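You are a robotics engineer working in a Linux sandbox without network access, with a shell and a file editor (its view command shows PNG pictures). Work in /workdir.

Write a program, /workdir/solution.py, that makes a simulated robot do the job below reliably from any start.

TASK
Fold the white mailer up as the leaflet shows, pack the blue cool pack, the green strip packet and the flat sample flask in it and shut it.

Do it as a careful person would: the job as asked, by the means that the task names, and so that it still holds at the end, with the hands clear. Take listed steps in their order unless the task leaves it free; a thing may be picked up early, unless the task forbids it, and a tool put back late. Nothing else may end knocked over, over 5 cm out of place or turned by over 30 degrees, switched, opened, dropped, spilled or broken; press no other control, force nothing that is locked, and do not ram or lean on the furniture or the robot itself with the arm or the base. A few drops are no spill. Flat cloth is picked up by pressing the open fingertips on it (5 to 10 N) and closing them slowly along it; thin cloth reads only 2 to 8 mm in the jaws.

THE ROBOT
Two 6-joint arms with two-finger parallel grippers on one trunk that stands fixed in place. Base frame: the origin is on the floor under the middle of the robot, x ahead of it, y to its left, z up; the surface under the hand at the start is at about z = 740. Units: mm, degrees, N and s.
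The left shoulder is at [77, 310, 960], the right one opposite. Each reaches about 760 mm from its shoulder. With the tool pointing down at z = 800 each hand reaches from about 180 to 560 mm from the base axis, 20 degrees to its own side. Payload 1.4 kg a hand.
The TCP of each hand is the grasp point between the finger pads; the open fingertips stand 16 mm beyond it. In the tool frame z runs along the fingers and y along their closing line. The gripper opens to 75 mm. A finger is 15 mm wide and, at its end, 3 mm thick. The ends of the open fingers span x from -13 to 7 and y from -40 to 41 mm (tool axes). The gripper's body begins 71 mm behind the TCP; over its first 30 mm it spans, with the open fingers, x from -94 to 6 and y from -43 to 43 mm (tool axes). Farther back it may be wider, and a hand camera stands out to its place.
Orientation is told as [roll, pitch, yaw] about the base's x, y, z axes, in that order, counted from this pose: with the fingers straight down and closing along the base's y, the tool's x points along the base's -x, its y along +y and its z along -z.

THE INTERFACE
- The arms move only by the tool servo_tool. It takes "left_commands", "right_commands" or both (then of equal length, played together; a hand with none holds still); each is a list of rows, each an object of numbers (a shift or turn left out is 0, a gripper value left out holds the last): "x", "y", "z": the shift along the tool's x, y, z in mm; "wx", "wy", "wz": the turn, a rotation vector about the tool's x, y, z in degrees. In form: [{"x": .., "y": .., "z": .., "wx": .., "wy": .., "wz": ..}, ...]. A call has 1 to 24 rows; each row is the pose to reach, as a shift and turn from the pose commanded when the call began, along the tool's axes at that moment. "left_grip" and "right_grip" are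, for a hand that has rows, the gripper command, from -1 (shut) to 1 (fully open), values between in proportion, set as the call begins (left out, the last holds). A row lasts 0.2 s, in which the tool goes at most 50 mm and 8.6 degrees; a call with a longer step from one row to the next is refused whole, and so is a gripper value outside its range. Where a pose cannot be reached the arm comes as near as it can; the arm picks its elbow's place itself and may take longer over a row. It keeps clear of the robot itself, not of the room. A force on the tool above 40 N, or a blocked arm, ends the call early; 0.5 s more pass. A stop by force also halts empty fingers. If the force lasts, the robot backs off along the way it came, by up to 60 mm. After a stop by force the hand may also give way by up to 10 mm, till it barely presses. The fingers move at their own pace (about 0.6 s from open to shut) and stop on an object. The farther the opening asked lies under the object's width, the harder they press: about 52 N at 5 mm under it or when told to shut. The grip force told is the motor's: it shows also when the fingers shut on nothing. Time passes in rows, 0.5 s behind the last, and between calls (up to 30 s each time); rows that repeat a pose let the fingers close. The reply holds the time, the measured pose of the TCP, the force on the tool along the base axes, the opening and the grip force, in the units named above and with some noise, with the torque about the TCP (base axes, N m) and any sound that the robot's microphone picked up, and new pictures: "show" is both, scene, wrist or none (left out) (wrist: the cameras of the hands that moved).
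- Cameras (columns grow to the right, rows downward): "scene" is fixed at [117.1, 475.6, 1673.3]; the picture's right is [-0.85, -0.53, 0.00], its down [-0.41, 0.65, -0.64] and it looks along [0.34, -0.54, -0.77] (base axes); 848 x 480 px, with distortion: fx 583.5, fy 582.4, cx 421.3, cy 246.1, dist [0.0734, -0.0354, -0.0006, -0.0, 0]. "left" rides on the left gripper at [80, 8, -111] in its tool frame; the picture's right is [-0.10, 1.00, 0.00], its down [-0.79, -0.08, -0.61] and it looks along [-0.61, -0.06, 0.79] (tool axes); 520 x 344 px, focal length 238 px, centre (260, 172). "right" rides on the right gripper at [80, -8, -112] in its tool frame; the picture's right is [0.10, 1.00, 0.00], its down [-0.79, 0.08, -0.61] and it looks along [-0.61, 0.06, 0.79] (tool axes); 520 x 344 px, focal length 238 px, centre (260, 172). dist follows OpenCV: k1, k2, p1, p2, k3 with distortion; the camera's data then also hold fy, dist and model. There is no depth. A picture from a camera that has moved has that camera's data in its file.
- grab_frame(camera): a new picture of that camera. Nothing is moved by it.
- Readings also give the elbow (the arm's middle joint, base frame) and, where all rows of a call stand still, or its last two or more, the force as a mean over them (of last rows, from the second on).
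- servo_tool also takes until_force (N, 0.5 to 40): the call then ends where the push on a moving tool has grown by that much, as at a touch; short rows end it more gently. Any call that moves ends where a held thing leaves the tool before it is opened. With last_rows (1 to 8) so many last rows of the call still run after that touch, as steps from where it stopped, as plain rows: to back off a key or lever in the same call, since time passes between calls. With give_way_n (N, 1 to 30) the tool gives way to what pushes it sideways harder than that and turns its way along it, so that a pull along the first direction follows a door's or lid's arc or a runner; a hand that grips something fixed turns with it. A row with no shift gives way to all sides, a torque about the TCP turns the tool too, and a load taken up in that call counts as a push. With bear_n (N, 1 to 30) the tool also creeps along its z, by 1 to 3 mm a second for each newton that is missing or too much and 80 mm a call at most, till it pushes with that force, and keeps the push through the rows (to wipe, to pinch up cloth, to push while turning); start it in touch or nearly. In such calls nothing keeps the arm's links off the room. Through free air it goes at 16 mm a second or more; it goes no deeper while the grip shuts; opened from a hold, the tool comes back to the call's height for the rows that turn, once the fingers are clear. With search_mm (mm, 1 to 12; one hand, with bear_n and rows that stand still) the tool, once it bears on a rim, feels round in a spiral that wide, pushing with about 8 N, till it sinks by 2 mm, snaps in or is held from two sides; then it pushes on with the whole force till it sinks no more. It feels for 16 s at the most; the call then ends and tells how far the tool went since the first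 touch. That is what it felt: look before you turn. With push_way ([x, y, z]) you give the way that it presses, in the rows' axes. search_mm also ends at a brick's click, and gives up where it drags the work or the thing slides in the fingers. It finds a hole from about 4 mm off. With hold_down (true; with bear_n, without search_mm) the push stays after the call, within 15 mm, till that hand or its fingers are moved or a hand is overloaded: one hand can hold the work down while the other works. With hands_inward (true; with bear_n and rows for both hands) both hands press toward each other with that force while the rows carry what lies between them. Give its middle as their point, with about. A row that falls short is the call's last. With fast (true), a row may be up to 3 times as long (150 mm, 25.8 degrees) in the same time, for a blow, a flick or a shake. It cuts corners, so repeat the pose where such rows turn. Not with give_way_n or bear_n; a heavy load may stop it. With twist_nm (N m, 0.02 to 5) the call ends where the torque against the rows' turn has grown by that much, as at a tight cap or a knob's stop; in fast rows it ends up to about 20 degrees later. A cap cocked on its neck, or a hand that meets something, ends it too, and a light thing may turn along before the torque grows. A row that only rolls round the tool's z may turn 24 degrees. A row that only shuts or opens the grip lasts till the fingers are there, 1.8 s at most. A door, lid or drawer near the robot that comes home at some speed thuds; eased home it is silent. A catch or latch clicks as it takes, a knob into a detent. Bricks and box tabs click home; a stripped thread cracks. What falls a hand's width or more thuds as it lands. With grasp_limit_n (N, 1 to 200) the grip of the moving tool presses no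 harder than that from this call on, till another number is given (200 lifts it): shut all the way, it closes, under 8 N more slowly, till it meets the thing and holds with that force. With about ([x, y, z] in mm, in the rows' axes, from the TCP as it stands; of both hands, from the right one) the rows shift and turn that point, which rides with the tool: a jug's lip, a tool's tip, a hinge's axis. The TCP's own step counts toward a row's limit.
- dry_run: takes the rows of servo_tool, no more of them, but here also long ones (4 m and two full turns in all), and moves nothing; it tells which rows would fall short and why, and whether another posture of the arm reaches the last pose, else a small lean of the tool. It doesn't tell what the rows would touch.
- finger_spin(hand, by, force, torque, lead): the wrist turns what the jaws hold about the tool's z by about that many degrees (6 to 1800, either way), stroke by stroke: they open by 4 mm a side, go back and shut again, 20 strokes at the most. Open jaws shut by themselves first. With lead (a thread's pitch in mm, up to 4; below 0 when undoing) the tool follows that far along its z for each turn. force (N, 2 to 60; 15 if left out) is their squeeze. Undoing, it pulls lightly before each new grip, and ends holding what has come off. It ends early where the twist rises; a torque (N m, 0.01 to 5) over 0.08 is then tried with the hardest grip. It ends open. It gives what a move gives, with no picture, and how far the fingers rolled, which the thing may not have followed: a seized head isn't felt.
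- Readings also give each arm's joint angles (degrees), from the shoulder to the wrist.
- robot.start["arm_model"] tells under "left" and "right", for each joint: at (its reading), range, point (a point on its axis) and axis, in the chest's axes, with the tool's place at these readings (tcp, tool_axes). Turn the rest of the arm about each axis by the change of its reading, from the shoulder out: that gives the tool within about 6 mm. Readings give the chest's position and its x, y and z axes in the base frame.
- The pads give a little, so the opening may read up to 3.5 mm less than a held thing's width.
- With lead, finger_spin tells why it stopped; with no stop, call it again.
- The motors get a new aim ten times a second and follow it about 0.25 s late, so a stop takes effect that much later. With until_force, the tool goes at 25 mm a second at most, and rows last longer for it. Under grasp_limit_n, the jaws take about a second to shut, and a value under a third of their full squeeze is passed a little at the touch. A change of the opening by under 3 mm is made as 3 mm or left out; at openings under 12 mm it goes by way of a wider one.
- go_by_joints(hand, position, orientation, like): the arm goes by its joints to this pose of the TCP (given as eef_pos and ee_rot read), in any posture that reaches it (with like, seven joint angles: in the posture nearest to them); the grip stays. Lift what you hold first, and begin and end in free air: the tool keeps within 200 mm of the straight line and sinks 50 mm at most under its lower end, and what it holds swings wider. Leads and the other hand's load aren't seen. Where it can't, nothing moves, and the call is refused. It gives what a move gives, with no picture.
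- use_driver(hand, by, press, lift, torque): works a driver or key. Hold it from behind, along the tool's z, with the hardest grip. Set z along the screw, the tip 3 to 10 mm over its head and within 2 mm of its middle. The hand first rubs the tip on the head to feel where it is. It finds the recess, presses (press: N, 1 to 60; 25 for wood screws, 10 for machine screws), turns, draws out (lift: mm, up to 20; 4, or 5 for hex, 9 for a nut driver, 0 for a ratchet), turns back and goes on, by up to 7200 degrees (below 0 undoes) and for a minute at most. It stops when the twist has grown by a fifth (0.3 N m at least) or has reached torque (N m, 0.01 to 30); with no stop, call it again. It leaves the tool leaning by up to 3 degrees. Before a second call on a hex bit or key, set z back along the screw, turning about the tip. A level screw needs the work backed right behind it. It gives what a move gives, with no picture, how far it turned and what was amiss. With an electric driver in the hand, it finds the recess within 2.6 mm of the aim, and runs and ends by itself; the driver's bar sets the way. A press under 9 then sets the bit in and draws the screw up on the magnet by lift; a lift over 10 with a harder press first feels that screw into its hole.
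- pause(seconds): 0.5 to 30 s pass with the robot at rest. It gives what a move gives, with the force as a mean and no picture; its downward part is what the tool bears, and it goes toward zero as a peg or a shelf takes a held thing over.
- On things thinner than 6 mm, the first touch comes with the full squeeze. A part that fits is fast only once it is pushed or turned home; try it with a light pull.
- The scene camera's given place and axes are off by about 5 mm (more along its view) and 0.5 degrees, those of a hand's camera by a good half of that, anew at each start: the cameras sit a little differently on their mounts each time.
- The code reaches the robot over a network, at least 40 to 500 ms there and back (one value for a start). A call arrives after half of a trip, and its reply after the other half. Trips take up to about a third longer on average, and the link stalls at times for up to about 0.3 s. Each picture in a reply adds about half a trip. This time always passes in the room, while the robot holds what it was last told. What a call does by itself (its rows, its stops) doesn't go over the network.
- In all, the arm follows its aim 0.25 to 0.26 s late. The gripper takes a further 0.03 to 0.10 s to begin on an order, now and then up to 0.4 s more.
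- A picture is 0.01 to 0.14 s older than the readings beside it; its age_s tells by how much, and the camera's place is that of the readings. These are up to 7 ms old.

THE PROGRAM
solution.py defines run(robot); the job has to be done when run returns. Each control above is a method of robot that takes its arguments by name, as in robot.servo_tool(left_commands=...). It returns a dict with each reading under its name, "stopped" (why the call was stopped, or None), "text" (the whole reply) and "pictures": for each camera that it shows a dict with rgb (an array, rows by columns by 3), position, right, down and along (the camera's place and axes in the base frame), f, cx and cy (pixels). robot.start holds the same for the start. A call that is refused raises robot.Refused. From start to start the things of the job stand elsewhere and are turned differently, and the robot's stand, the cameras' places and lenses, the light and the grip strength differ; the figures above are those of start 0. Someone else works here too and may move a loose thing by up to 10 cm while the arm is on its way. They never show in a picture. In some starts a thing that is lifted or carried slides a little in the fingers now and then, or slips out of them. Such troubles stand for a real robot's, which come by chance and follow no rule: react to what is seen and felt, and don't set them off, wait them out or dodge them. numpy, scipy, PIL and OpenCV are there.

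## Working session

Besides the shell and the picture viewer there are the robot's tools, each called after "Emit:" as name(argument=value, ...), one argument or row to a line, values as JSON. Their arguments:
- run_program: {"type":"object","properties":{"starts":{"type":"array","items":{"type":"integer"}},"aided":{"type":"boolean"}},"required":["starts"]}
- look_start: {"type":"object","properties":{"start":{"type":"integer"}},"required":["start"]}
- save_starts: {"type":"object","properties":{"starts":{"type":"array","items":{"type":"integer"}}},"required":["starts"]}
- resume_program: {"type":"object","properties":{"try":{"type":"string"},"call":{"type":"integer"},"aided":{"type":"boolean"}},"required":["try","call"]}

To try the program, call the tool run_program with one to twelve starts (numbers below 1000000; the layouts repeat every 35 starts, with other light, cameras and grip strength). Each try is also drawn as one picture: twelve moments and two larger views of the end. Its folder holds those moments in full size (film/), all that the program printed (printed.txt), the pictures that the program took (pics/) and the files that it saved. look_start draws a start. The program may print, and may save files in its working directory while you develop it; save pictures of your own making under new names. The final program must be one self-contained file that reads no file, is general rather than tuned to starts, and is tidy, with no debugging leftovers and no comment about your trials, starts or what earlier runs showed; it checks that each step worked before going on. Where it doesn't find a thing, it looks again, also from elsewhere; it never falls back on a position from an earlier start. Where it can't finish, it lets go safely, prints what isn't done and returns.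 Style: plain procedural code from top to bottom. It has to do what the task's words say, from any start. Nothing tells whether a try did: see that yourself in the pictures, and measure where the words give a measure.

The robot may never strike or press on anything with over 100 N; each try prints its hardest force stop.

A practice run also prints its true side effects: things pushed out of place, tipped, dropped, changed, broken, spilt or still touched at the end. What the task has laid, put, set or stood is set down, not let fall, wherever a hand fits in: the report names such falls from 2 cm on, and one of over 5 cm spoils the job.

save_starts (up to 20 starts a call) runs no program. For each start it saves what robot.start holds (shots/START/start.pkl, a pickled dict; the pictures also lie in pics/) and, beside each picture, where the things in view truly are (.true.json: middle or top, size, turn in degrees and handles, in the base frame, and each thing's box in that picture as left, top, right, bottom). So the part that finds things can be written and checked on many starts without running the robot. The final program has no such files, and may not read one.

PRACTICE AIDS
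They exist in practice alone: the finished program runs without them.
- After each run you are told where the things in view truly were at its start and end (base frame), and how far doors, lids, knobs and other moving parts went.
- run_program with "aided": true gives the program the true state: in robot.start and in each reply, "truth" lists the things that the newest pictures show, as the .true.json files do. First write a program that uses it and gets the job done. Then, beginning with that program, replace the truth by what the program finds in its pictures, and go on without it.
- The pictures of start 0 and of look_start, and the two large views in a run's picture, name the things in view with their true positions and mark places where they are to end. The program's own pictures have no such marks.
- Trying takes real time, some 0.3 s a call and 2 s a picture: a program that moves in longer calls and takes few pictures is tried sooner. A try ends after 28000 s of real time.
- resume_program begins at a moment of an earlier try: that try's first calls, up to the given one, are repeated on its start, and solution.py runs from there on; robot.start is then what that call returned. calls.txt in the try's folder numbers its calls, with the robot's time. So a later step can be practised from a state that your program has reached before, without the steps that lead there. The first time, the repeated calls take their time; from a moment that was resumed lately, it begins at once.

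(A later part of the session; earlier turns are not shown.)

```bash
cd /workdir/dev; cat common.py; echo ------; cat harness.py; echo ------; cat build.py dry.py lg.py mo.py
```

```text
def tilted(toward_x, toward_y, camera):
    """Fingers that point down, their tips leading by these angles; the camera's side faces a heading."""
    return attitude((np.tan(np.radians(toward_x)), np.tan(np.radians(toward_y)), -1), (cos(camera), sin(camera), 0))


def raised(w, height, step=45):
    return w._replace(at=w.at + (0, 0, height), force=np.zeros(3), step=step)


def pushing(w, *force):
    return w._replace(force=rz(S.box[2]) @ vec(*force))


def easy(hand, at):
    """An attitude in which the hand reaches a place with its fingers as upright as may be."""
    far = np.linalg.norm((at - shoulder(hand))[:2])
    heading = heading_from_shoulder(hand, at)
    lean = np.interp(far, (400, 720), (0, 52))
    return leaning(heading, lean, np.interp(far, (330, 450), (50, 0)) * hand - heading * .5)


def poses_between(start, goal, n):
    return [start + t * vec(*(goal - start)[:2], wrap(goal[2] - start[2])) for t in np.linspace(0, 1, n + 1)]


def press_spots(names, poses):
    """For each hand the best place on the named flat panels to drag the mailer through these poses by."""
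    flat = silhouette([(PANELS[name].outline + 300) / 4 for name in names], (150, 150))
    spots = np.argwhere(cv2.erode(cv2.dilate(flat, np.ones((3, 3))), np.ones((9, 9))))[:, ::-1] * 4.0 - 300
    paths = np.array([spots @ rz(pose[2])[:2, :2].T + pose[:2] for pose in poses])
    chosen = {}
    for hand in NAME:
        far = np.linalg.norm(paths - shoulder(hand)[:2], axis=2).max(0)
        aside = (-hand * (paths[..., 1] - np.array(poses)[:, 1:2])).min(0)
        fit = (paths[..., 0].min(0) > max(S.edge + 20, 255)) & (far < 610)
        chosen[hand] = np.argmax(np.where(fit, np.minimum(aside, 130 + aside / 10) - np.maximum(far - 480, 0) / 4, -1e6))
        if not fit.any():
            return None
    apart = paths[:, chosen[LEFT], 1] - paths[:, chosen[RIGHT], 1]
    return {hand: paths[:, chosen[hand]] for hand in NAME} if apart.min() > 175 else None


def slide_to(goal, names, press=8):
    """Drags and turns the mailer to a pose, in strokes of two fingertips pressed on its flat panels."""
    for _ in range(8):
        spin = wrap(goal[2] - S.box[2])
        if abs(spin) < 5 and np.linalg.norm((goal - S.box)[:2]) < 15:
            return
        for most in (100, 80, 65, 50, 35, 20, 0):
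            end = vec(goal[0], goal[1], S.box[2] + np.clip(spin * 1.12, -most, most))
            poses = poses_between(S.box, end, int(max(abs(end[2] - S.box[2]) / 7, np.linalg.norm((end - S.box)[:2]) / 22)) + 2)
            paths = press_spots(names, poses)
            if paths:
                break
        else:
            raise Failed("the mailer lies out of reach")
        ways = {}
        for hand, path in paths.items():
            path = np.c_[path, np.full(len(path), TABLE + CARD)]
            down = way(path[0], easy(hand, path[0]), (0, 0, -press), step=20)
            ways[hand] = [raised(down, 60, 70), raised(down, 12), down] + [
                way(b, easy(hand, b), unit(b - a) * press * .75 + (0, 0, -press), step=60) for a, b in zip(path, path[1:])]
        move({hand: ways[hand][:2] for hand in NAME}, {hand: 0 for hand in NAME})
        move({hand: ways[hand][2:] for hand in NAME})
        move({hand: [raised(S.aim[hand], 0), raised(S.aim[hand], 70)] for hand in NAME})
        S.box = end
        doubt_mailer(20, 8)
        for hand in NAME:
            look(hand, search=50)


def pad_of(R, heading, opening):
    """The tip of the finger whose pad faces a heading."""
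    return vec(0, -opening / 2 * np.sign(R[:, 1] @ (cos(heading), sin(heading), 0)), 16)


def landing(w, height=60):
    """From above down to a waypoint, whose force comes only after the touch."""
    return [raised(w, height, 70), raised(w, 10, 30), raised(w, -1, 12), w._replace(step=20)]


def prise(hand, name, x, y, heading, roll, top, squeeze=9, press=17):
    """Lifts a flat panel: one fingertip stands behind its hinge, the other grips its edge, and the hand tips over."""
    axis, inward = vec(*PANELS[name].axis, 0), vec(cos(heading), sin(heading), 0)
    R = leaning(heading, 3, roll)
    foot = vec(x, y, CARD) + inward * 69
    move({hand: landing(box_way(foot, R, (0, 0, -press), pad_of(R, heading + 180, 75)))}, {hand: 75})
    move({}, {hand: 0}, grasp_limit_n=squeeze)
    heel = pad_of(R, heading + 180, width(hand))
    for ts in ((5, 10), (15,), (20,), (25,), (top,)):
        move({hand: [box_way(foot, turn(axis * t) @ R, (0, 0, -press), heel, step=12) for t in ts]})
    move({hand: [raised(S.aim[hand], 0), raised(S.aim[hand], 60)]}, {hand: 75}, grasp_limit_n=200)


def felt_force(hand):
    """The force that a hand exerts, judged by how far the soft arm stays behind its aim."""
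    w = S.aim[hand]
    points, axes = chain(hand, read_joints(hand) + joint_error(hand))[2:]
    levers = np.cross(axes, (w.at - points) / 1000)
    softness = 1000 * levers.T @ (levers / STIFFNESS[:, None])
    return w.force + np.linalg.solve(softness + np.eye(3) * .5, w.at - point_now(hand, w.point))


def hinge_of(name, folds):
    """A panel's hinge axis in the base frame."""
    return rz(S.box[2]) @ panel_frames(folds)[name][0] @ vec(*PANELS[name].axis, 0)


def sweep(hand, name, way_at, angles, most):
    """Pushes a panel round its hinge in steps, each with the force that the last one took."""
    for before, angle in zip(angles, angles[1:]):
        force = turn(hinge_of(name, S.folds) * (angle - before)) @ felt_force(hand)
        move({hand: [way_at(angle)._replace(force=force * min(1, most / np.linalg.norm(force)))]})
------


# ================================================================ dev harness
import os, pickle, glob, time, re, traceback
np.set_printoptions(precision=1, suppress=True, linewidth=200)
ORDER = ['front wall', 'back wall', 'lid', 'tuck flap'] + [s + ' ' + n for s in ('left', 'right') for n in ('front ear', 'back ear', 'outer wall', 'wall top', 'inner wall', 'lid wing')]
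SHORT = ['F', 'B', 'Lid', 'Tk'] + [s + n for s in 'lr' for n in ('fe', 'be', 'O', 'T', 'I', 'W')]
KEYS = ['front', 'back', 'lid', 'flap'] + [(n, s) for s in (-1, 1) for n in ('front ear', 'back ear', 'outer', 'top', 'inner', 'wing')]
D = SimpleNamespace(n=0, T={}, t=0, f=None, t0=time.time(), verbose=True, strict=True, fits=[])
START = int((re.findall(r'start(\d+)', os.getcwd()) or [0])[-1])


def log(*a):
    print(f'[{D.n} {D.t:.0f}s]', *a, file=D.f, flush=True)


def tbox():
    m = D.T['white mailer']
    return vec(*m['centre'][:2], m['yaw'])


def tfolds():
    return {k: D.T['white mailer ' + n]['now'] for k, n in zip(KEYS, ORDER) if 'white mailer ' + n in D.T}


def tline():
    if 'white mailer' not in D.T:
        return ''
    m = D.T['white mailer']
    return f"box {m['centre'][0]:.0f} {m['centre'][1]:.0f} {m['yaw']:.0f}" + (f" tilt{m['tilt']}" if m['tilt'] else '') + ' ' + ' '.join(
        f"{k}={D.T['white mailer ' + n]['now']:.0f}" for k, n in zip(SHORT, ORDER) if 'white mailer ' + n in D.T and abs(D.T['white mailer ' + n]['now']) > 1.5)


def tip_line(h):
    M = rz(-S.box[2])
    return f"{'LR'[h > 0]} aim{to_box(S.aim[h].at + S.aim[h].R @ (TIP - S.aim[h].point)).round().astype(int)} tip{to_box(point_now(h)).round().astype(int)} f{(M @ felt_force(h)).round().astype(int)} w{width(h):.0f}"


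class Proxy:
    def __init__(s, robot):
        s.robot, s.start, s.Refused = robot, robot.start, robot.Refused
        s.note(robot.start)

    def note(s, r):
        for t in r.get('truth') or []:
            D.T[t['name']] = t
        D.t = r.get('t', D.t)

    def __getattr__(s, name):
        def call(**kw):
            r = getattr(s.robot, name)(**kw)
            D.n += 1
            s.note(r)
            if name == 'servo_tool':
                S.reply = r
                snd = [l[:90] for l in r['text'].split('\n') if re.search('sound|heard|click|thud|short', l)]
                if D.verbose or r['stopped'] or snd:
                    log(*[tip_line(h) for h in NAME if NAME[h] + '_commands' in kw], '|', tline(), *snd, *(['STOP ' + r['stopped'][:80]] if r['stopped'] else []))
            return r
        return call


def keep():
    os.makedirs('st', exist_ok=True)
    d = {k: v for k, v in S.__dict__.items() if k != 'robot'}
    d['reply'] = {k: v for k, v in S.reply.items() if k != 'pictures'}
    d['aim'] = {h: tuple(w) for h, w in S.aim.items()}
    pickle.dump((d, D.T), open(f'st/{D.n}.pkl', 'wb'))


def save(tag=''):
    keep()
    log('SAVE', tag, f'real {time.time() - D.t0:.0f}s', tline())


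def setup(robot, res=None):
    D.f = open('log.txt', 'w')
    if res:
        d, D.T = pickle.load(open(glob.glob(f'/workdir/runs/{res[0]}')[0] + f'/st/{res[1]}.pkl', 'rb'))
        S.__dict__.update(d)
        S.aim = {h: Way(*w) for h, w in S.aim.items()}
        D.n = res[1]
        S.robot = Proxy(robot)
    else:
        begin(Proxy(robot))


def scene(tag=''):
    S.robot.grab_frame(camera='scene')
    keep()


_fit = fit_mailer


def fit_mailer(shot, loose=None, *a, **kw):
    before = S.box.copy()
    p0 = shot_chain(shot)[0]
    n = _fit(shot, loose, *a, **kw)
    if 'white mailer' in D.T:
        D.fits.append(dict(n=D.n, hand=shot.hand, q=shot.joints, slack=shot.slack, opening=shot.opening, box=tbox(), folds=tfolds(), mount=S.mount[shot.hand], est=S.box.copy(), rgb=shot.rgb.astype(np.uint8)))
        pickle.dump(D.fits[-1], open(f'fit{len(D.fits)}.pkl', 'wb'))
    e = S.box - tbox() if 'white mailer' in D.T else S.box
    log('FIT', 'LR'[shot.hand > 0], n, 'dbox', S.box - before, 'err', vec(e[0], e[1], wrap(e[2])), 'dtcp', shot_chain(shot)[0] - p0, 'wob', getattr(S, 'wobble', ''),
        *[f'{k}={S.folds[k]:.0f}/{tfolds().get(k)}' for k in loose or {}])
    return n
DRY = False


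_move = move


def move(*a, **k):
    r = _move(*a, **k)
    keep()
    if not r and D.strict:
        scene()
        raise Failed('stopped')
    return r
------
import sys
src=open('/workdir/dev/main.py').read()
if len(sys.argv)>1:
    src+=open('/workdir/dev/harness.py').read()+'\n\n'+open('/workdir/dev/common.py').read()+'\n\n'+open(sys.argv[1]).read()
compile(src,'s','exec'); open('/workdir/solution.py','w').write(src)
# runs solution.py against a fake robot that follows commands exactly (no pictures): catches slips in the code, limits and arm-arm meetings
import sys,os,pickle,numpy as np
os.makedirs('/tmp/dry_start27',exist_ok=True); os.chdir('/tmp/dry_start27'); sys.path.insert(0,'/workdir'); sys.path.insert(0,'/workdir/dev')
import solution as M, geo
from scipy.spatial.transform import Rotation as Ro
from scipy.spatial import cKDTree
class Fake:
    Refused=RuntimeError
    def __init__(s):
        s.start=pickle.load(open('/workdir/shots/27/start.pkl','rb')); s.r=dict(s.start); s.r['text']=''; s.r['stopped']=None; s.t=0; s.cmd=None
    def servo_tool(s,**k):
        rows=len(k.get('left_commands') or k['right_commands']); worst={}; gap=(999,)
        for i in range(rows):
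            now={}
            for h,n in M.NAME.items():
                p,R=s.cmd[h]
                if n+'_commands' in k:
                    r=k[n+'_commands'][i]; p,R=p+R@[r['x'],r['y'],r['z']],R@M.turn([r['wx'],r['wy'],r['wz']])
                    q,m=M.way_joints(h,M.way(p,R,point=(0,0,0)))
                    if m<worst.get(n,(6,))[0]: worst[n]=(round(m),i+1,q.round())
                now[h]=p,R
            C={h:geo.handpts(h,geo.way(*now[h],point=(0,0,0)),s.r[M.NAME[h]+'_width'])[0] for h in now}
            if np.linalg.norm(now[1][0]-now[-1][0])<420:
                T=cKDTree(np.concatenate([v[::3] for v in C[1].values()]))
                gap=min([gap]+[(round(T.query(v[::3],distance_upper_bound=60)[0].min().clip(0,999)),i+1,kk) for kk,v in C[-1].items()])
        s.cmd=now; s.r=dict(s.r)
        if worst or gap[0]<25: print('call',M.D.n+1,worst,'gap',gap)
        for h,n in M.NAME.items():
            if n+'_commands' in k:
                w=M.S.aim[h]; p,R=M.chain(h,M.way_joints(h,w)[0]-M.joint_error(h))[:2]
                s.r[n+'_eef_pos']=p; s.r[n+'_ee_rot']=Ro.from_matrix(R@M.DOWN).as_euler('xyz',degrees=True)
                if n+'_grip' in k: s.r[n+'_width']=(k[n+'_grip']+1)*37.5
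        s.t+=rows*.2+.7; s.r['t']=s.t; s.r['text']=''; s.r['stopped']=None; return s.r
    def grab_frame(s,camera): return {'pictures':s.start['pictures']}
    def pause(s,seconds): return s.r
M.look=lambda *a,**k: 200
M.fit_mailer=lambda *a,**k: 200
_setup=M.setup
def setup(robot,res=None):
    _setup(robot,res)
    if res: robot.r=dict(M.S.reply)
    robot.cmd=dict(M.S.command)
M.setup=setup; M.DRY=True
if __name__=='__main__':
    f=Fake(); M.run(f); print('sim time',f.t,'calls',M.D.n)
# prints a run's log, showing only the folds that changed
import sys,re,glob
f=glob.glob(f'/workdir/runs/{sys.argv[1]}*/log.txt')[0]; lo=int(sys.argv[2]) if len(sys.argv)>2 else 0; hi=int(sys.argv[3]) if len(sys.argv)>3 else 1e9
last={}
for l in open(f):
    l=re.sub(r'\[ +','[',re.sub(r' +',' ',l.rstrip())); m=re.match(r'\[(\d+) ',l)
    if '| box' in l:
        a,b=l.split('| box'); now=dict(re.findall(r'(\w+)=(-?\d+)',b)); rest=re.sub(r' \w+=-?\d+','',b)
        ch=[f'{k}={now.get(k,0)}' for k in {**now,**last} if abs(int(now.get(k,0))-int(last.get(k,0)))>1]
        for c in ch: last[c.split('=')[0]]=c.split('=')[1]
        l=a+'|'+rest+' '+' '.join(ch)
    if not m or lo<=int(m.group(1))<=hi: print(l[:260])
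import sys,glob; sys.path.insert(0,'/workdir/dev')
from mont import mont
d=glob.glob(f'/workdir/runs/{sys.argv[1]}*')[0]; cam=sys.argv[2] if len(sys.argv)>2 else 'scene'
fs=sorted(glob.glob(d+f'/pics/*_{cam}.png'))
if len(sys.argv)>3: fs=eval('fs['+sys.argv[3]+']')
print(len(fs))
mont(fs,4 if cam=='scene' else 3,'/workdir/dev/z.png',1.1 if cam=='scene' else .9,[f.split('/')[-1][:3] for f in fs],crop=(300,130,620,420) if cam=='scene' else None)
```

```bash
cd /workdir/dev; cat x14.py; echo ------; cat x12.py
```

```text
def sync():
    if not DRY:
        S.box = tbox(); S.folds.update(tfolds())


def pinch_way(hand, x, force=0):
    return box_way((hand * x, -58, 35), rx(4) @ leaning(90 + 90 * hand, 35, 0), (0, 0, -force))


def pinch_front(hand, x):
    w = pinch_way(hand, x)
    move({hand: [raised(w, 80, 70), raised(w, 40), w._replace(step=25)]}, {hand: 50})
    move({}, {hand: 0})


def let_go(hand):
    move({hand: [raised(S.aim[hand], 0)]}, {hand: 50}, dwell=1)
    move({hand: [raised(S.aim[hand], 70)]})


def lid_way(hand, t, press=0):
    return box_way(on_panel('back', hand * 50, 200, {'back': t}), rx(t - 90) @ leaning(90 + 90 * hand, 45, 0), (0, 0, -press), step=35)


def backed(w, by, step=45):
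    return w._replace(at=w.at - w.R[:, 2] * by, force=np.zeros(3), step=step)


def back_ear(side, e):
    at = on_panel(('back ear', side), side * 128, 70, {**S.folds, ('back ear', side): e}, -5)
    return box_way((at[0], at[1], 16), leaning(90 + side * np.interp(e, (0, 60), (75, 60)), 60, -side * 90), step=25)


def front_ear(side, e, opening=60):
    R = leaning(90 + 90 * side, 35, 0)
    at = on_panel(('front ear', side), side * np.interp(e, (30, 90), (138, 127)), -80, {**S.folds, ('front ear', side): e}, -5)
    return box_way(at, R, point=pad_of(R, -90, opening), step=25)


def fold_back_ear(side):
    w = back_ear(side, -50)
    move({side: [raised(backed(w, 80), 60, 70), backed(w, 60), w]}, {side: 0})
    sweep(side, ('back ear', side), lambda e: back_ear(side, e), (-50, -10, 25, 60, 95, 125, 150, 170, 180, 180), 6)
    scene()
    S.robot.pause(seconds=2)
    w = back_ear(side, 70)
    move({side: [raised(back_ear(side, 130), 0), raised(back_ear(side, 95), 0), w, raised(backed(w, 70), 20)]})
    if not DRY: S.folds.update(tfolds())


def fold_front_ear(side):
    w = front_ear(side, -45)
    move({side: [raised(w, 80, 70), w]}, {side: 60})
    sweep(side, ('front ear', side), lambda e: front_ear(side, e), (-45, -10, 25, 60, 95, 125), 5)
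    move({side: [pinch_way(side, 66)]}, {side: 0}, dwell=2)
    move({side: [pinch_way(side, 70)]}, {side: 40})
    move({side: [raised(S.aim[side], 70)]})
    if not DRY: S.folds.update(tfolds())


def leave_lid(hand):
    move({hand: [raised(S.aim[hand], 0)]}, {hand: 60})
    move({hand: [backed(S.aim[hand], 105)]})


def side_way(side, u, z, lean, cone, opening=0, force=(0, 0), y=0, step=25):
    R = ry(side * lean) @ leaning(90, cone, 0)
    return box_way((side * u, y, z), R, (side * force[0], 0, force[1]), pad_of(R, 90 + 90 * side, -opening), step)


def roll_side(side):
    held = S.aim[-side]
    lifted = raised(held, 36, 15)
    lifted = lifted._replace(R=turn(rz(S.box[2]) @ vec(0, -side * 6, 0)) @ held.R)
    move({-side: [raised(held, 0), lifted], side: [side_way(side, 255, 60, 55, 5, y=15, step=70), side_way(side, 250, 6, 55, 5, y=15)]}, {side: 0})
    scene()
    move({side: [side_way(side, 203, 6, 55, 5, y=15, step=15)]})
    move({-side: [raised(held, 0, 15), held]})
    sweep(side, ('outer', side), lambda o: side_way(side, 98 + 100 * cos(o) + 4 * sin(o), 100 * sin(o), 55 - o / 12, 5 + o / 5, y=15 - o / 5), (3, 20, 45, 70, 93), 6)
    scene()
    save('up')
    move({side: [side_way(side, 95, 103, 45, 25, 66, y=-4)._replace(force=felt_force(side))]}, {side: 66}, dwell=1)
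    sweep(side, ('outer', side), lambda a: side_way(side, 93 - 42 * sin(a), 66 + 42 * cos(a), np.interp(a, (45, 115), (45, 22)), np.interp(a, (5, 90), (25, 33)), 66, y=-4), (5, 25, 45, 65, 90, 112), 7)
    scene()
    save('over')
    D.strict = False
    for a in ((62, 38, 10, 35, 45), (74, 26, 0, 35, 30), (83, 18, -5, 35, 22), (89, 16, -5, 35, 15)):
        move({side: [side_way(side, *a, (1, -4))]}, {side: a[4]}, dwell=1)
    save('squeezed')
    move({side: [side_way(side, 82, 22, 0, 35, 28)]}, {side: 30})
    R = rx(8) @ leaning(90 + 90 * side, 5, 0)
    w = box_way((side * 96, -8, 66), R)
    move({side: [side_way(side, 82, 95, 0, 35, 28, step=45), side_way(side, 82, 105, 0, 35, 28, y=-65, step=45), box_way((side * 96, -65, 105), R), *landing(w, 30)[:3]]})
    move({side: [pushing(w, 0, 0, -12)]}, dwell=2)
    move({side: [raised(w, 0), raised(w, 30), box_way((side * 150, -50, 130), leaning(90 + 90 * side, 30, 0))]})
    D.strict = True
    scene()
    save('rolled')


def carry(hand, goal, way_of):
    ways = []
    for S.box in poses_between(S.box, goal, 1 + int(abs(wrap(goal[2] - S.box[2])) / 10)):
        ways.append(way_of(0))
    move({hand: ways[1:] + [way_of(1)]})
    sync()


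def run(robot):
    setup(robot, ('040_start27', 200))
    sync()
    carry(RIGHT, vec(400, 0, -88), lambda k: lid_way(RIGHT, 90))
    w = lid_way(LEFT, 90)
    move({LEFT: [backed(w, 105)._replace(at=from_box((-170, 0, 215))), backed(w, 105), w]}, {LEFT: 60})
    move({}, {LEFT: 0})
    leave_lid(RIGHT)
    carry(LEFT, vec(400, 0, -88), lambda k: lid_way(LEFT, 90, 10 * k))
    move({RIGHT: [box_way((240, 0, 190), leaning(180, 45, 0)), side_way(RIGHT, 270, 120, 55, 5, y=0, step=70)]}, {RIGHT: 0})
    roll_side(RIGHT)
------
def sync():
    if not DRY:
        S.box = tbox(); S.folds.update(tfolds())


def pinch_way(hand, x, force=0):
    return box_way((hand * x, -58, 35), rx(4) @ leaning(90 + 90 * hand, 35, 0), (0, 0, -force))


def pinch_front(hand, x):
    w = pinch_way(hand, x)
    move({hand: [raised(w, 80, 70), raised(w, 40), w._replace(step=25)]}, {hand: 50})
    move({}, {hand: 0})


def let_go(hand):
    move({hand: [raised(S.aim[hand], 0)]}, {hand: 50}, dwell=1)
    move({hand: [raised(S.aim[hand], 70)]})


def lid_way(hand, t, press=0):
    return box_way(on_panel('back', hand * 50, 200, {'back': t}), rx(t - 90) @ leaning(90 + 90 * hand, 45, 0), (0, 0, -press), step=35)


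def backed(w, by, step=45):
    return w._replace(at=w.at - w.R[:, 2] * by, force=np.zeros(3), step=step)


def back_ear(side, e):
    at = on_panel(('back ear', side), side * 128, 70, {**S.folds, ('back ear', side): e}, -5)
    return box_way((at[0], at[1], 16), leaning(90 + side * np.interp(e, (0, 60), (75, 60)), 60, -side * 90), step=25)


def front_ear(side, e, opening=60):
    R = leaning(90 + 90 * side, 35, 0)
    at = on_panel(('front ear', side), side * np.interp(e, (30, 90), (138, 127)), -80, {**S.folds, ('front ear', side): e}, -5)
    return box_way(at, R, point=pad_of(R, -90, opening), step=25)


def fold_back_ear(side):
    w = back_ear(side, -50)
    move({side: [raised(backed(w, 80), 60, 70), backed(w, 60), w]}, {side: 0})
    sweep(side, ('back ear', side), lambda e: back_ear(side, e), (-50, -10, 25, 60, 95, 125, 150, 170, 180, 180), 6)
    scene()
    S.robot.pause(seconds=2)
    w = back_ear(side, 70)
    move({side: [raised(back_ear(side, 130), 0), raised(back_ear(side, 95), 0), w, raised(backed(w, 70), 20)]})
    if not DRY: S.folds.update(tfolds())


def fold_front_ear(side):
    w = front_ear(side, -45)
    move({side: [raised(w, 80, 70), w]}, {side: 60})
    sweep(side, ('front ear', side), lambda e: front_ear(side, e), (-45, -10, 25, 60, 95, 125), 5)
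    move({side: [pinch_way(side, 66)]}, {side: 0}, dwell=2)
    move({side: [pinch_way(side, 70)]}, {side: 40})
    move({side: [raised(S.aim[side], 70)]})
    if not DRY: S.folds.update(tfolds())


def leave_lid(hand):
    move({hand: [raised(S.aim[hand], 0)]}, {hand: 60})
    move({hand: [backed(S.aim[hand], 105)]})


def side_way(side, u, z, lean, cone, opening=0, force=(0, 0), y=0, step=25):
    R = ry(side * lean) @ leaning(90, cone, 0)
    return box_way((side * u, y, z), R, (side * force[0], 0, force[1]), pad_of(R, 90 + 90 * side, -opening), step)


def roll_side(side):
    held = S.aim[-side]
    lifted = raised(held, 36, 15)
    lifted = lifted._replace(R=turn(rz(S.box[2]) @ vec(0, -side * 5, 0)) @ held.R)
    move({-side: [raised(held, 0), lifted], side: [side_way(side, 255, 60, 55, 5, y=-20, step=70), side_way(side, 250, 6, 55, 5, y=-20)]}, {side: 0})
    scene()
    move({side: [side_way(side, 200, 6, 55, 5, y=-20, step=15)]})
    move({-side: [raised(held, 0, 15), held]})
    sweep(side, ('outer', side), lambda o: side_way(side, 98 + 100 * cos(o) + 4 * sin(o), 100 * sin(o), 55 - o / 12, 5 + o / 6, y=-20 + o / 5), (3, 20, 40, 60, 78, 93), 6)
    scene()
    save('up')
    move({side: [side_way(side, 95, 103, 45, 22, 66)._replace(force=felt_force(side))]}, {side: 66}, dwell=1)
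    sweep(side, ('outer', side), lambda a: side_way(side, 93 - 42 * sin(a), 66 + 42 * cos(a), np.interp(a, (45, 115), (45, 22)), np.interp(a, (5, 90), (22, 30)), 66), (5, 25, 45, 65, 90, 112), 7)
    scene()
    save('over')
    for a in ((62, 38, 10, 32, 45), (74, 28, 4, 32, 29), (88, 24, 0, 32, 12)):
        move({side: [side_way(side, *a, (1, -2))]}, {side: a[4]})
        scene()
    move({side: [side_way(side, 90, 24, 0, 32, 8, (0, -8))]}, {side: 0}, dwell=2)
    save('squeezed')
    move({side: [side_way(side, 80, 26, 0, 32, 30)]}, {side: 30})
    move({side: [raised(S.aim[side], 90)]})
    scene()
    save('rolled')


def carry(hand, goal, way_of):
    ways = []
    for S.box in poses_between(S.box, goal, 1 + int(abs(wrap(goal[2] - S.box[2])) / 10)):
        ways.append(way_of(0))
    move({hand: ways[1:] + [way_of(1)]})
    sync()


def run(robot):
    setup(robot, ('034_start27', 91))
    sync()
    carry(LEFT, vec(395, 0, -80), lambda k: lid_way(LEFT, 83, 10 * k))
    save('turned')
    fold_back_ear(RIGHT)
    carry(LEFT, vec(395, 0, -90), lambda k: lid_way(LEFT, 90))
    w = lid_way(RIGHT, 90)
    move({RIGHT: [box_way((230, 30, 190), leaning(175, 50, -30)), backed(w, 105), w]}, {RIGHT: 60})
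    move({}, {RIGHT: 0})
    leave_lid(LEFT)
    carry(RIGHT, vec(395, 0, -100), lambda k: lid_way(RIGHT, 83, 10 * k))
    fold_back_ear(LEFT)
    save('back ears')
    carry(RIGHT, vec(400, 0, -90), lambda k: lid_way(RIGHT, 89))
    move({LEFT: [box_way((-200, -20, 120), leaning(0, 35, 0))]})
    leave_lid(RIGHT)
    sync()
    pinch_front(LEFT, 55)
    move({LEFT: [pinch_way(LEFT, 55, 8)]})
    sync()
    fold_front_ear(RIGHT)
    let_go(LEFT)
    sync()
    move({LEFT: [box_way((-200, -40, 130), leaning(0, 35, 0))]})
    pinch_front(RIGHT, 50)
    move({RIGHT: [pinch_way(RIGHT, 50, 8)]})
    sync()
    fold_front_ear(LEFT)
    scene()
    save('ears')
    if not DRY and min(tfolds()[n, LEFT] for n in ('front ear', 'back ear')) < 60: return
    sync()
    roll_side(LEFT)
```

```bash
cd /workdir/dev; cat x4.py; echo ------; cat x7.py; echo -----; cat x8.py
```

```text
def pad_of(R, heading, opening):
    """The tip of the finger whose pad faces a heading."""
    return vec(0, -opening / 2 * np.sign(R[:, 1] @ (cos(heading), sin(heading), 0)), 16)


def landing(w, height=60):
    """From above down to a waypoint, whose force comes only after the touch."""
    return [raised(w, height, 70), raised(w, 10, 30), raised(w, -1, 12), w._replace(step=20)]


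def prise(hand, name, x, y, heading, roll, top, squeeze=9, press=17):
    """Lifts a flat panel: one fingertip stands behind its hinge, the other grips its edge, and the hand tips over."""
    axis, inward = vec(*PANELS[name].axis, 0), vec(cos(heading), sin(heading), 0)
    R = leaning(heading, 3, roll)
    foot = vec(x, y, CARD) + inward * 69
    move({hand: landing(box_way(foot, R, (0, 0, -press), pad_of(R, heading + 180, 75)))}, {hand: 75})
    move({}, {hand: 0}, grasp_limit_n=squeeze)
    heel = pad_of(R, heading + 180, width(hand))
    for ts in ((5, 10), (15,), (20,), (25,), (top,)):
        move({hand: [box_way(foot, turn(axis * t) @ R, (0, 0, -press), heel, step=12) for t in ts]})
    move({hand: [raised(S.aim[hand], 0), raised(S.aim[hand], 60)]}, {hand: 75}, grasp_limit_n=200)


def sweep_back(t, rs):
    T = (3, 45, 70, 90, 110, 125, 155)
    r = np.interp(t, T, (190, 190, *rs, 55))
    x = np.interp(t, T, (-60, -60, -55, -50, -40, -30, -30))
    R = leaning(np.interp(t, T, (0, 0, -10, -25, -30, -30, -30)), np.interp(t, T, (55, 50, 45, 40, 35, 30, 30)), 90)
    at = on_panel('back', x, 54 + r, {'back': t}, -np.interp(t, (30, 90), (22, 6)))
    return box_way(at, R, rx(t) @ vec(0, 0, np.interp(t, (3, 15, 150), (0, 290, 400)) / r), step=30)


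def sweep_front(t):
    at = on_panel('front', 15, -54 - np.interp(t, (20, 60), (54, 50)), {'front': t}, -4)
    return box_way(at, leaning(100, np.interp(t, (20, 90, 150), (52, 50, 35)), -90), rx(-t) @ vec(0, 0, np.interp(t, (20, 45, 150), (0, 5.5, 7.5))), step=15)


def run(robot):
    setup(robot)
    D.verbose = False
    survey()
    S.edge = 230
    move({h: [home(h)] for h in NAME})
    slide_to(vec(415, 5, -42), list(PANELS))
    if DRY: S.box = vec(415, 5, -42)
    save('slid')
    D.verbose = True
    rs = [(185, 150, 110, 80), (190, 190, 150, 100)][START // 35 % 2]
    move({RIGHT: [home(RIGHT)]})
    prise(LEFT, 'front', -30, -117, 90, -90, 32, *[(12, 20), (15, 22)][START // 35 % 2])
    save('front1')
    if not DRY and tfolds()['front'] < 2: return
    R = leaning(90, 55, -90)
    pad = pad_of(R, 90, 25)
    move({LEFT: landing(box_way((0, -22, CARD), leaning(-30, 42, 70), (0, 0, -13))), RIGHT: landing(box_way((25, -126, 1), R, (0, 0, -2), pad))}, {LEFT: 0, RIGHT: 25})
    move({RIGHT: [box_way((25, -114, 1), R, (0, 2, -3), pad, 12)]})
    move({RIGHT: [box_way((25, -102, 1), R, (0, 4, -1), pad, 12)]})
    for ts in ((15, 30), (42, 55)):
        move({RIGHT: [box_way(on_panel('front', 25, -102, {'front': t}, -2), R, rx(-t) @ vec(0, 1, 5), pad, 15) for t in ts]})
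    move({RIGHT: [box_way((25, -105, 25), R, point=pad), box_way((25, -140, 45), R, point=pad), box_way((25, -140, 80), leaning(90, 30, -90))], LEFT: [raised(S.aim[LEFT], 0), raised(S.aim[LEFT], 80)]})
    save('front2a')
    press = box_way((20, -98, CARD), leaning(90, 15, -90), step=12)
    under = box_way((-60, 244, 22), leaning(0, 55, 90))
    beside = box_way((-135, 244, 30), leaning(0, 55, 90))
    move({LEFT: [raised(S.aim[LEFT], 40), raised(beside, 70, 70), beside]}, {LEFT: 0})
    move({RIGHT: landing(pushing(press, 0, 0, -7))}, {RIGHT: 0})
    scene()
    move({LEFT: [under]})
    hold = box_way((-30, -5, CARD), leaning(90, 38, 90), step=12)
    move({RIGHT: [raised(press, 0), raised(press, 50, 30)] + landing(pushing(hold, 0, 0, -13), 50)})
    scene()
    save('under')
    if not DRY and tfolds()['back'] < 3: return
    for ts in ((20, 30, 45), (58, 70, 80, 90), (100, 110, 118)):
        move({LEFT: [sweep_back(t, rs) for t in ts]})
    scene()
    move({LEFT: [pushing(sweep_back(120, rs), 0, -2, -5)]})
    move({RIGHT: [raised(hold, 0), box_way((-10, -90, 85), leaning(90, 42, 70)), box_way((80, -150, 90), leaning(90, 15, 60))]})
    for ts in ((130, 140), (150,), (158,)):
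        move({LEFT: [pushing(sweep_back(t, rs), 0, -1, -6.5) for t in ts]})
    scene()
    move({LEFT: [pushing(sweep_back(t, rs), 0, 0, -3) for t in (140, 120)] + [raised(sweep_back(t, rs), 0) for t in (100, 80)] + [box_way((-220, 100, 150), leaning(0, 30, 90))]})
    scene()
    save('back2')
    hold = box_way((-50, 0, CARD), leaning(0, 30, 0), step=12)
    land = box_way((15, -128, 0), sweep_front(20).R if False else leaning(100, 52, -90), step=12)
    move({LEFT: [box_way((-220, -40, 120), leaning(0, 30, 0), step=70), *landing(pushing(hold, 0, 0, -14), 80)], RIGHT: landing(raised(land, 3))})
    for ts in ((20,), (30, 45, 60), (75, 90), (105, 120)):
        move({RIGHT: [sweep_front(t) for t in ts]})
    scene()
    move({RIGHT: [pushing(sweep_front(122), 0, 3, -7)]})
    move({LEFT: [raised(hold, 0), box_way((-110, 0, 100), leaning(0, 30, 0))]})
    for ts in ((132, 142), (150,), (158,)):
        move({RIGHT: [pushing(sweep_front(t), 0, 1, -8) for t in ts]})
    move({RIGHT: [pushing(sweep_front(t), 0, 0, -3) for t in (140, 120)] + [raised(sweep_front(t), 0) for t in (100, 80)] + [box_way((15, -150, 90), leaning(100, 30, -90))]})
    scene()
    save('front2')
------
def sync():
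    if not DRY:
        S.box = tbox(); S.folds.update(tfolds())


def roll_front(t, lift=0, press=5):
    return box_way(on_panel('front', 25, -84, {'front': t}) + (0, 0, lift), leaning(90, 90 - t, -90), (0, 0, -press), step=30)


def push_front(t, force=0):
    R = leaning(90, np.interp(t, (100, 140), (0, 25)), -90)
    at = on_panel('front', 25, -54 - np.interp(t, (110, 150), (42, 50)), {'front': t}, -2)
    return box_way(at, R, rx(-t) @ vec(0, -.3 * (t < 130), 1) * force, pad_of(R, 90, 45), 25)


def sweep_back(t):
    T = (3, 45, 70, 90, 105, 120, 160)
    r = np.interp(t, T, (190, 190, 180, 130, 90, 58, 55))
    x = np.interp(t, T, (-60, -60, -55, -45, -35, -30, -30))
    R = leaning(np.interp(t, T, (0, 0, -10, -30, -40, -45, -45)), np.interp(t, T, (55, 50, 45, 42, 40, 40, 40)), 90)
    at = on_panel('back', x, 54 + r, {'back': t}, -np.interp(t, (30, 90), (22, 5)))
    return box_way(at, R, rx(t) @ vec(0, 0, np.interp(t, (3, 15, 120, 135), (0, 290, 300, 550)) / r), step=30)


def pinch_way(hand, force=0):
    return box_way((hand * 35, -56, 35), leaning(90 + 90 * hand, 35, 0), (0, 0, -force))


def pinch_front(hand):
    w = pinch_way(hand)
    move({hand: [raised(w, 80, 70), raised(w, 40), w._replace(step=25)]}, {hand: 50})
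    move({}, {hand: 0})


def let_go(hand):
    move({hand: [raised(S.aim[hand], 0)]}, {hand: 50}, dwell=1)
    move({hand: [raised(S.aim[hand], 70)]})


def ear_way(name, side, e):
    folds = {**S.folds, (name, side): e}
    y = 84 if name == 'back ear' else -84
    R = leaning(90 + side * 60, 60, -side * 90) if y > 0 else leaning(90 + side * 65, 45, -side * 120)
    return box_way(on_panel((name, side), side * 131, y, folds, -7), R, step=25)


def fold_ears(side):
    for name, y in (('back ear', 100), ('front ear', -95)):
        R = rz(-S.box[2]) @ ear_way(name, side, 0).R
        move({side: [box_way((side * 200, y * .8, 110), R, step=70), box_way((side * 165, y, 45), R), ear_way(name, side, -50)]}, {side: 0})
        sweep(side, (name, side), lambda e: ear_way(name, side, e), (-50, -15, 20, 55, 85, 115), 6)
        scene()
        w = ear_way(name, side, 80)
        move({side: [raised(w, 0), raised(w._replace(at=w.at - w.R[:, 2] * 90), 20)]})
        if not DRY: S.folds.update(tfolds())


def side_way(side, u, z, lean, cone, opening=0, force=(0, 0), y=0, step=25):
    R = ry(side * lean) @ leaning(90, cone, 0)
    return box_way((side * u, y, z), R, (side * force[0], 0, force[1]), pad_of(R, 90 + 90 * side, -opening), step)


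def run(robot):
    setup(robot, ('023_start27', 38))
    sync()
    hold = box_way((20, 62, CARD), leaning(-40, 48, 90), (0, 0, -12))
    R = leaning(90, 55, -90)
    pad = pad_of(R, 90, 30)
    move({LEFT: landing(hold), RIGHT: landing(box_way((25, -128, 1), R, (0, 0, -2), pad))}, {LEFT: 0, RIGHT: 30})
    move({RIGHT: [box_way((25, -114, 1), R, (0, 2, -2), pad, 12), box_way((25, -104, 2), R, (0, 3, -.5), pad, 12)]})
    move({RIGHT: [box_way((25, -98, 22), R, (0, 1.5, 1.5), pad, 12)]})
    move({RIGHT: [box_way((25, -83, 10), R, (0, 2, 0), pad, 12)]})
    move({RIGHT: [roll_front(35)]}, {RIGHT: 0}, dwell=1)
    move({RIGHT: [roll_front(t) for t in (48, 61, 74, 88, 102)]})
    scene()
    move({RIGHT: [push_front(108, 6)]}, {RIGHT: 45})
    sweep(RIGHT, 'front', push_front, (108, 122, 137, 150, 160, 165, 165), 24)
    scene()
    move({RIGHT: [push_front(t) for t in (150, 130, 110, 90)] + [roll_front(87, press=0)], LEFT: [raised(hold, 0), raised(hold, 60)]})
    save('front2')
    if not DRY and tfolds()['front'] < 70: return
    under = box_way((-60, 244, 22), leaning(0, 55, 90))
    beside = box_way((-135, 244, 30), leaning(0, 55, 90))
    move({LEFT: [raised(beside, 70, 70), beside]}, {RIGHT: 0})
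    move({RIGHT: [roll_front(63, 25, 0)]})
    scene()
    move({LEFT: [under]})
    move({RIGHT: [roll_front(83, 0, 0)]})
    hold = box_way((-20, -8, CARD), leaning(90, 34, 90), (0, 0, -14))
    move({RIGHT: [raised(S.aim[RIGHT], 0), raised(S.aim[RIGHT], 60)]}, {RIGHT: 40})
    move({RIGHT: [raised(hold, 90), box_way((-30, 5, 40), leaning(90, 15, 90)), *landing(hold)[1:]]}, {RIGHT: 0})
    save('under')
    for ts in ((20, 30, 45, 58, 70, 80, 90), (100, 110, 120), (130, 140, 150)):
        move({LEFT: [sweep_back(t) for t in ts]})
    scene()
    move({LEFT: [pushing(sweep_back(152), 0, -2.5, -12)]})
    move({RIGHT: [raised(hold, 0), raised(hold, 8), box_way((-30, -45, 70), leaning(90, 40, 90)), box_way((0, -170, 90), leaning(90, 35, 70))]})
    sweep(LEFT, 'back', sweep_back, (152, 160, 165, 165), 24)
    scene()
    move({LEFT: [raised(sweep_back(t), 0) for t in (155, 140, 120, 100, 80)] + [box_way((-220, 100, 150), leaning(0, 30, 90))]})
    move({LEFT: [box_way((-220, -40, 120), leaning(0, 30, 0), step=70)], RIGHT: [home(RIGHT)]})
    scene()
    save('back2')
    if not DRY and min(tfolds()['front'], tfolds()['back']) < 70: return
    sync()
    pinch_front(LEFT)
    ways = []
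    for S.box in poses_between(S.box, vec(410, 0, -90), 5):
        ways.append(pinch_way(LEFT))
    move({LEFT: ways + [pinch_way(LEFT, 8)]})
    scene()
    sync()
    save('turned')
    fold_ears(RIGHT)
    save('right ears')
    let_go(LEFT)
    sync()
    move({LEFT: [box_way((-200, 0, 130), leaning(0, 35, 0))]})
    pinch_front(RIGHT)
    move({RIGHT: [raised(S.aim[RIGHT], 0), pinch_way(RIGHT, 8)]})
    sync()
    fold_ears(LEFT)
    scene()
    save('left ears')
    side = LEFT
    held = S.aim[RIGHT]
    move({RIGHT: [raised(held, 0), raised(held, 25, 15)], LEFT: [side_way(side, 255, 60, 55, 5, y=-25, step=70), side_way(side, 250, 5, 55, 5, y=-25)]})
    scene()
    move({LEFT: [side_way(side, 203, 5, 55, 5, y=-25, step=15)]})
    move({RIGHT: [raised(held, 0, 15), held]})
    sweep(side, ('outer', side), lambda o: side_way(side, 98 + 100 * cos(o) + 4 * sin(o), 100 * sin(o), 55 - o / 12, 5 + o / 6, y=-25 + o / 4), (3, 20, 40, 60, 78, 93), 5)
    scene()
    save('up')
    sweep(side, ('outer', side), lambda a: side_way(side, 93 - 42 * sin(a), 66 + 42 * cos(a), 45, 22), (5, 25, 45, 65), 7)
    scene()
    save('over')
    move({LEFT: [side_way(side, 55, 84, 45, 25, 62, step=45)._replace(force=felt_force(side))]}, {LEFT: 62}, dwell=1)
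    for a in ((51, 68, 27, 30, 56), (57, 45, 13, 32, 45), (72, 30, 4, 32, 29), (88, 26, 0, 32, 12)):
        move({LEFT: [side_way(side, *a, (-2, -2))]}, {LEFT: a[4]})
        scene()
    move({LEFT: [side_way(side, 90, 26, 0, 32, 8, (-3, -8))]}, {LEFT: 0})
    save('squeezed')
    move({LEFT: [side_way(side, 80, 26, 0, 32, 30)]}, {LEFT: 30})
    move({LEFT: [raised(S.aim[LEFT], 90)]})
    scene()
    save('rolled')
-----
def sync():
    if not DRY:
        S.box = tbox(); S.folds.update(tfolds())


def roll(t, press=5):
    return box_way(on_panel('front', -25, -84, {'front': t}), rx(90 - t) @ leaning(0, 20, 0), (0, 0, -press), step=40)


def run(robot):
    setup(robot, ('029_start27', 44))
    R = leaning(90, 40, -90)
    move({RIGHT: [box_way(on_panel('front', 25, -84, {'front': t}), leaning(90, 90 - t, -90)) for t in (75, 50)], LEFT: [S.aim[LEFT], raised(S.aim[LEFT], 0), raised(S.aim[LEFT], 80)]})
    w = S.aim[RIGHT]
    move({RIGHT: [w._replace(at=w.at - w.R[:, 2] * 50), home(RIGHT)]}, {RIGHT: 40})
    sync()
    w = roll(60, 0)
    move({LEFT: [raised(roll(90), 90), w._replace(at=w.at - w.R[:, 2] * 55), w]}, {LEFT: 50})
    rest = 60
    for top, wait in ((135, 0), (135, 12), (147, 0), (147, 8), (160, 0)):
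        move({LEFT: [roll(rest)]}, {LEFT: 0}, dwell=1)
        move({LEFT: [roll(t, np.interp(t, (130, 155), (5, 11))) for t in np.linspace(rest, top, 7)[1:]]})
        if wait:
            S.robot.pause(seconds=wait); log('waited', tline())
        rest = 70
        move({LEFT: [roll(t, 2) for t in np.linspace(top, 95, 5)[1:]]})
        move({LEFT: [roll(75, 0)]}, {LEFT: 45}, dwell=1)
    scene()
    save('front2')
```

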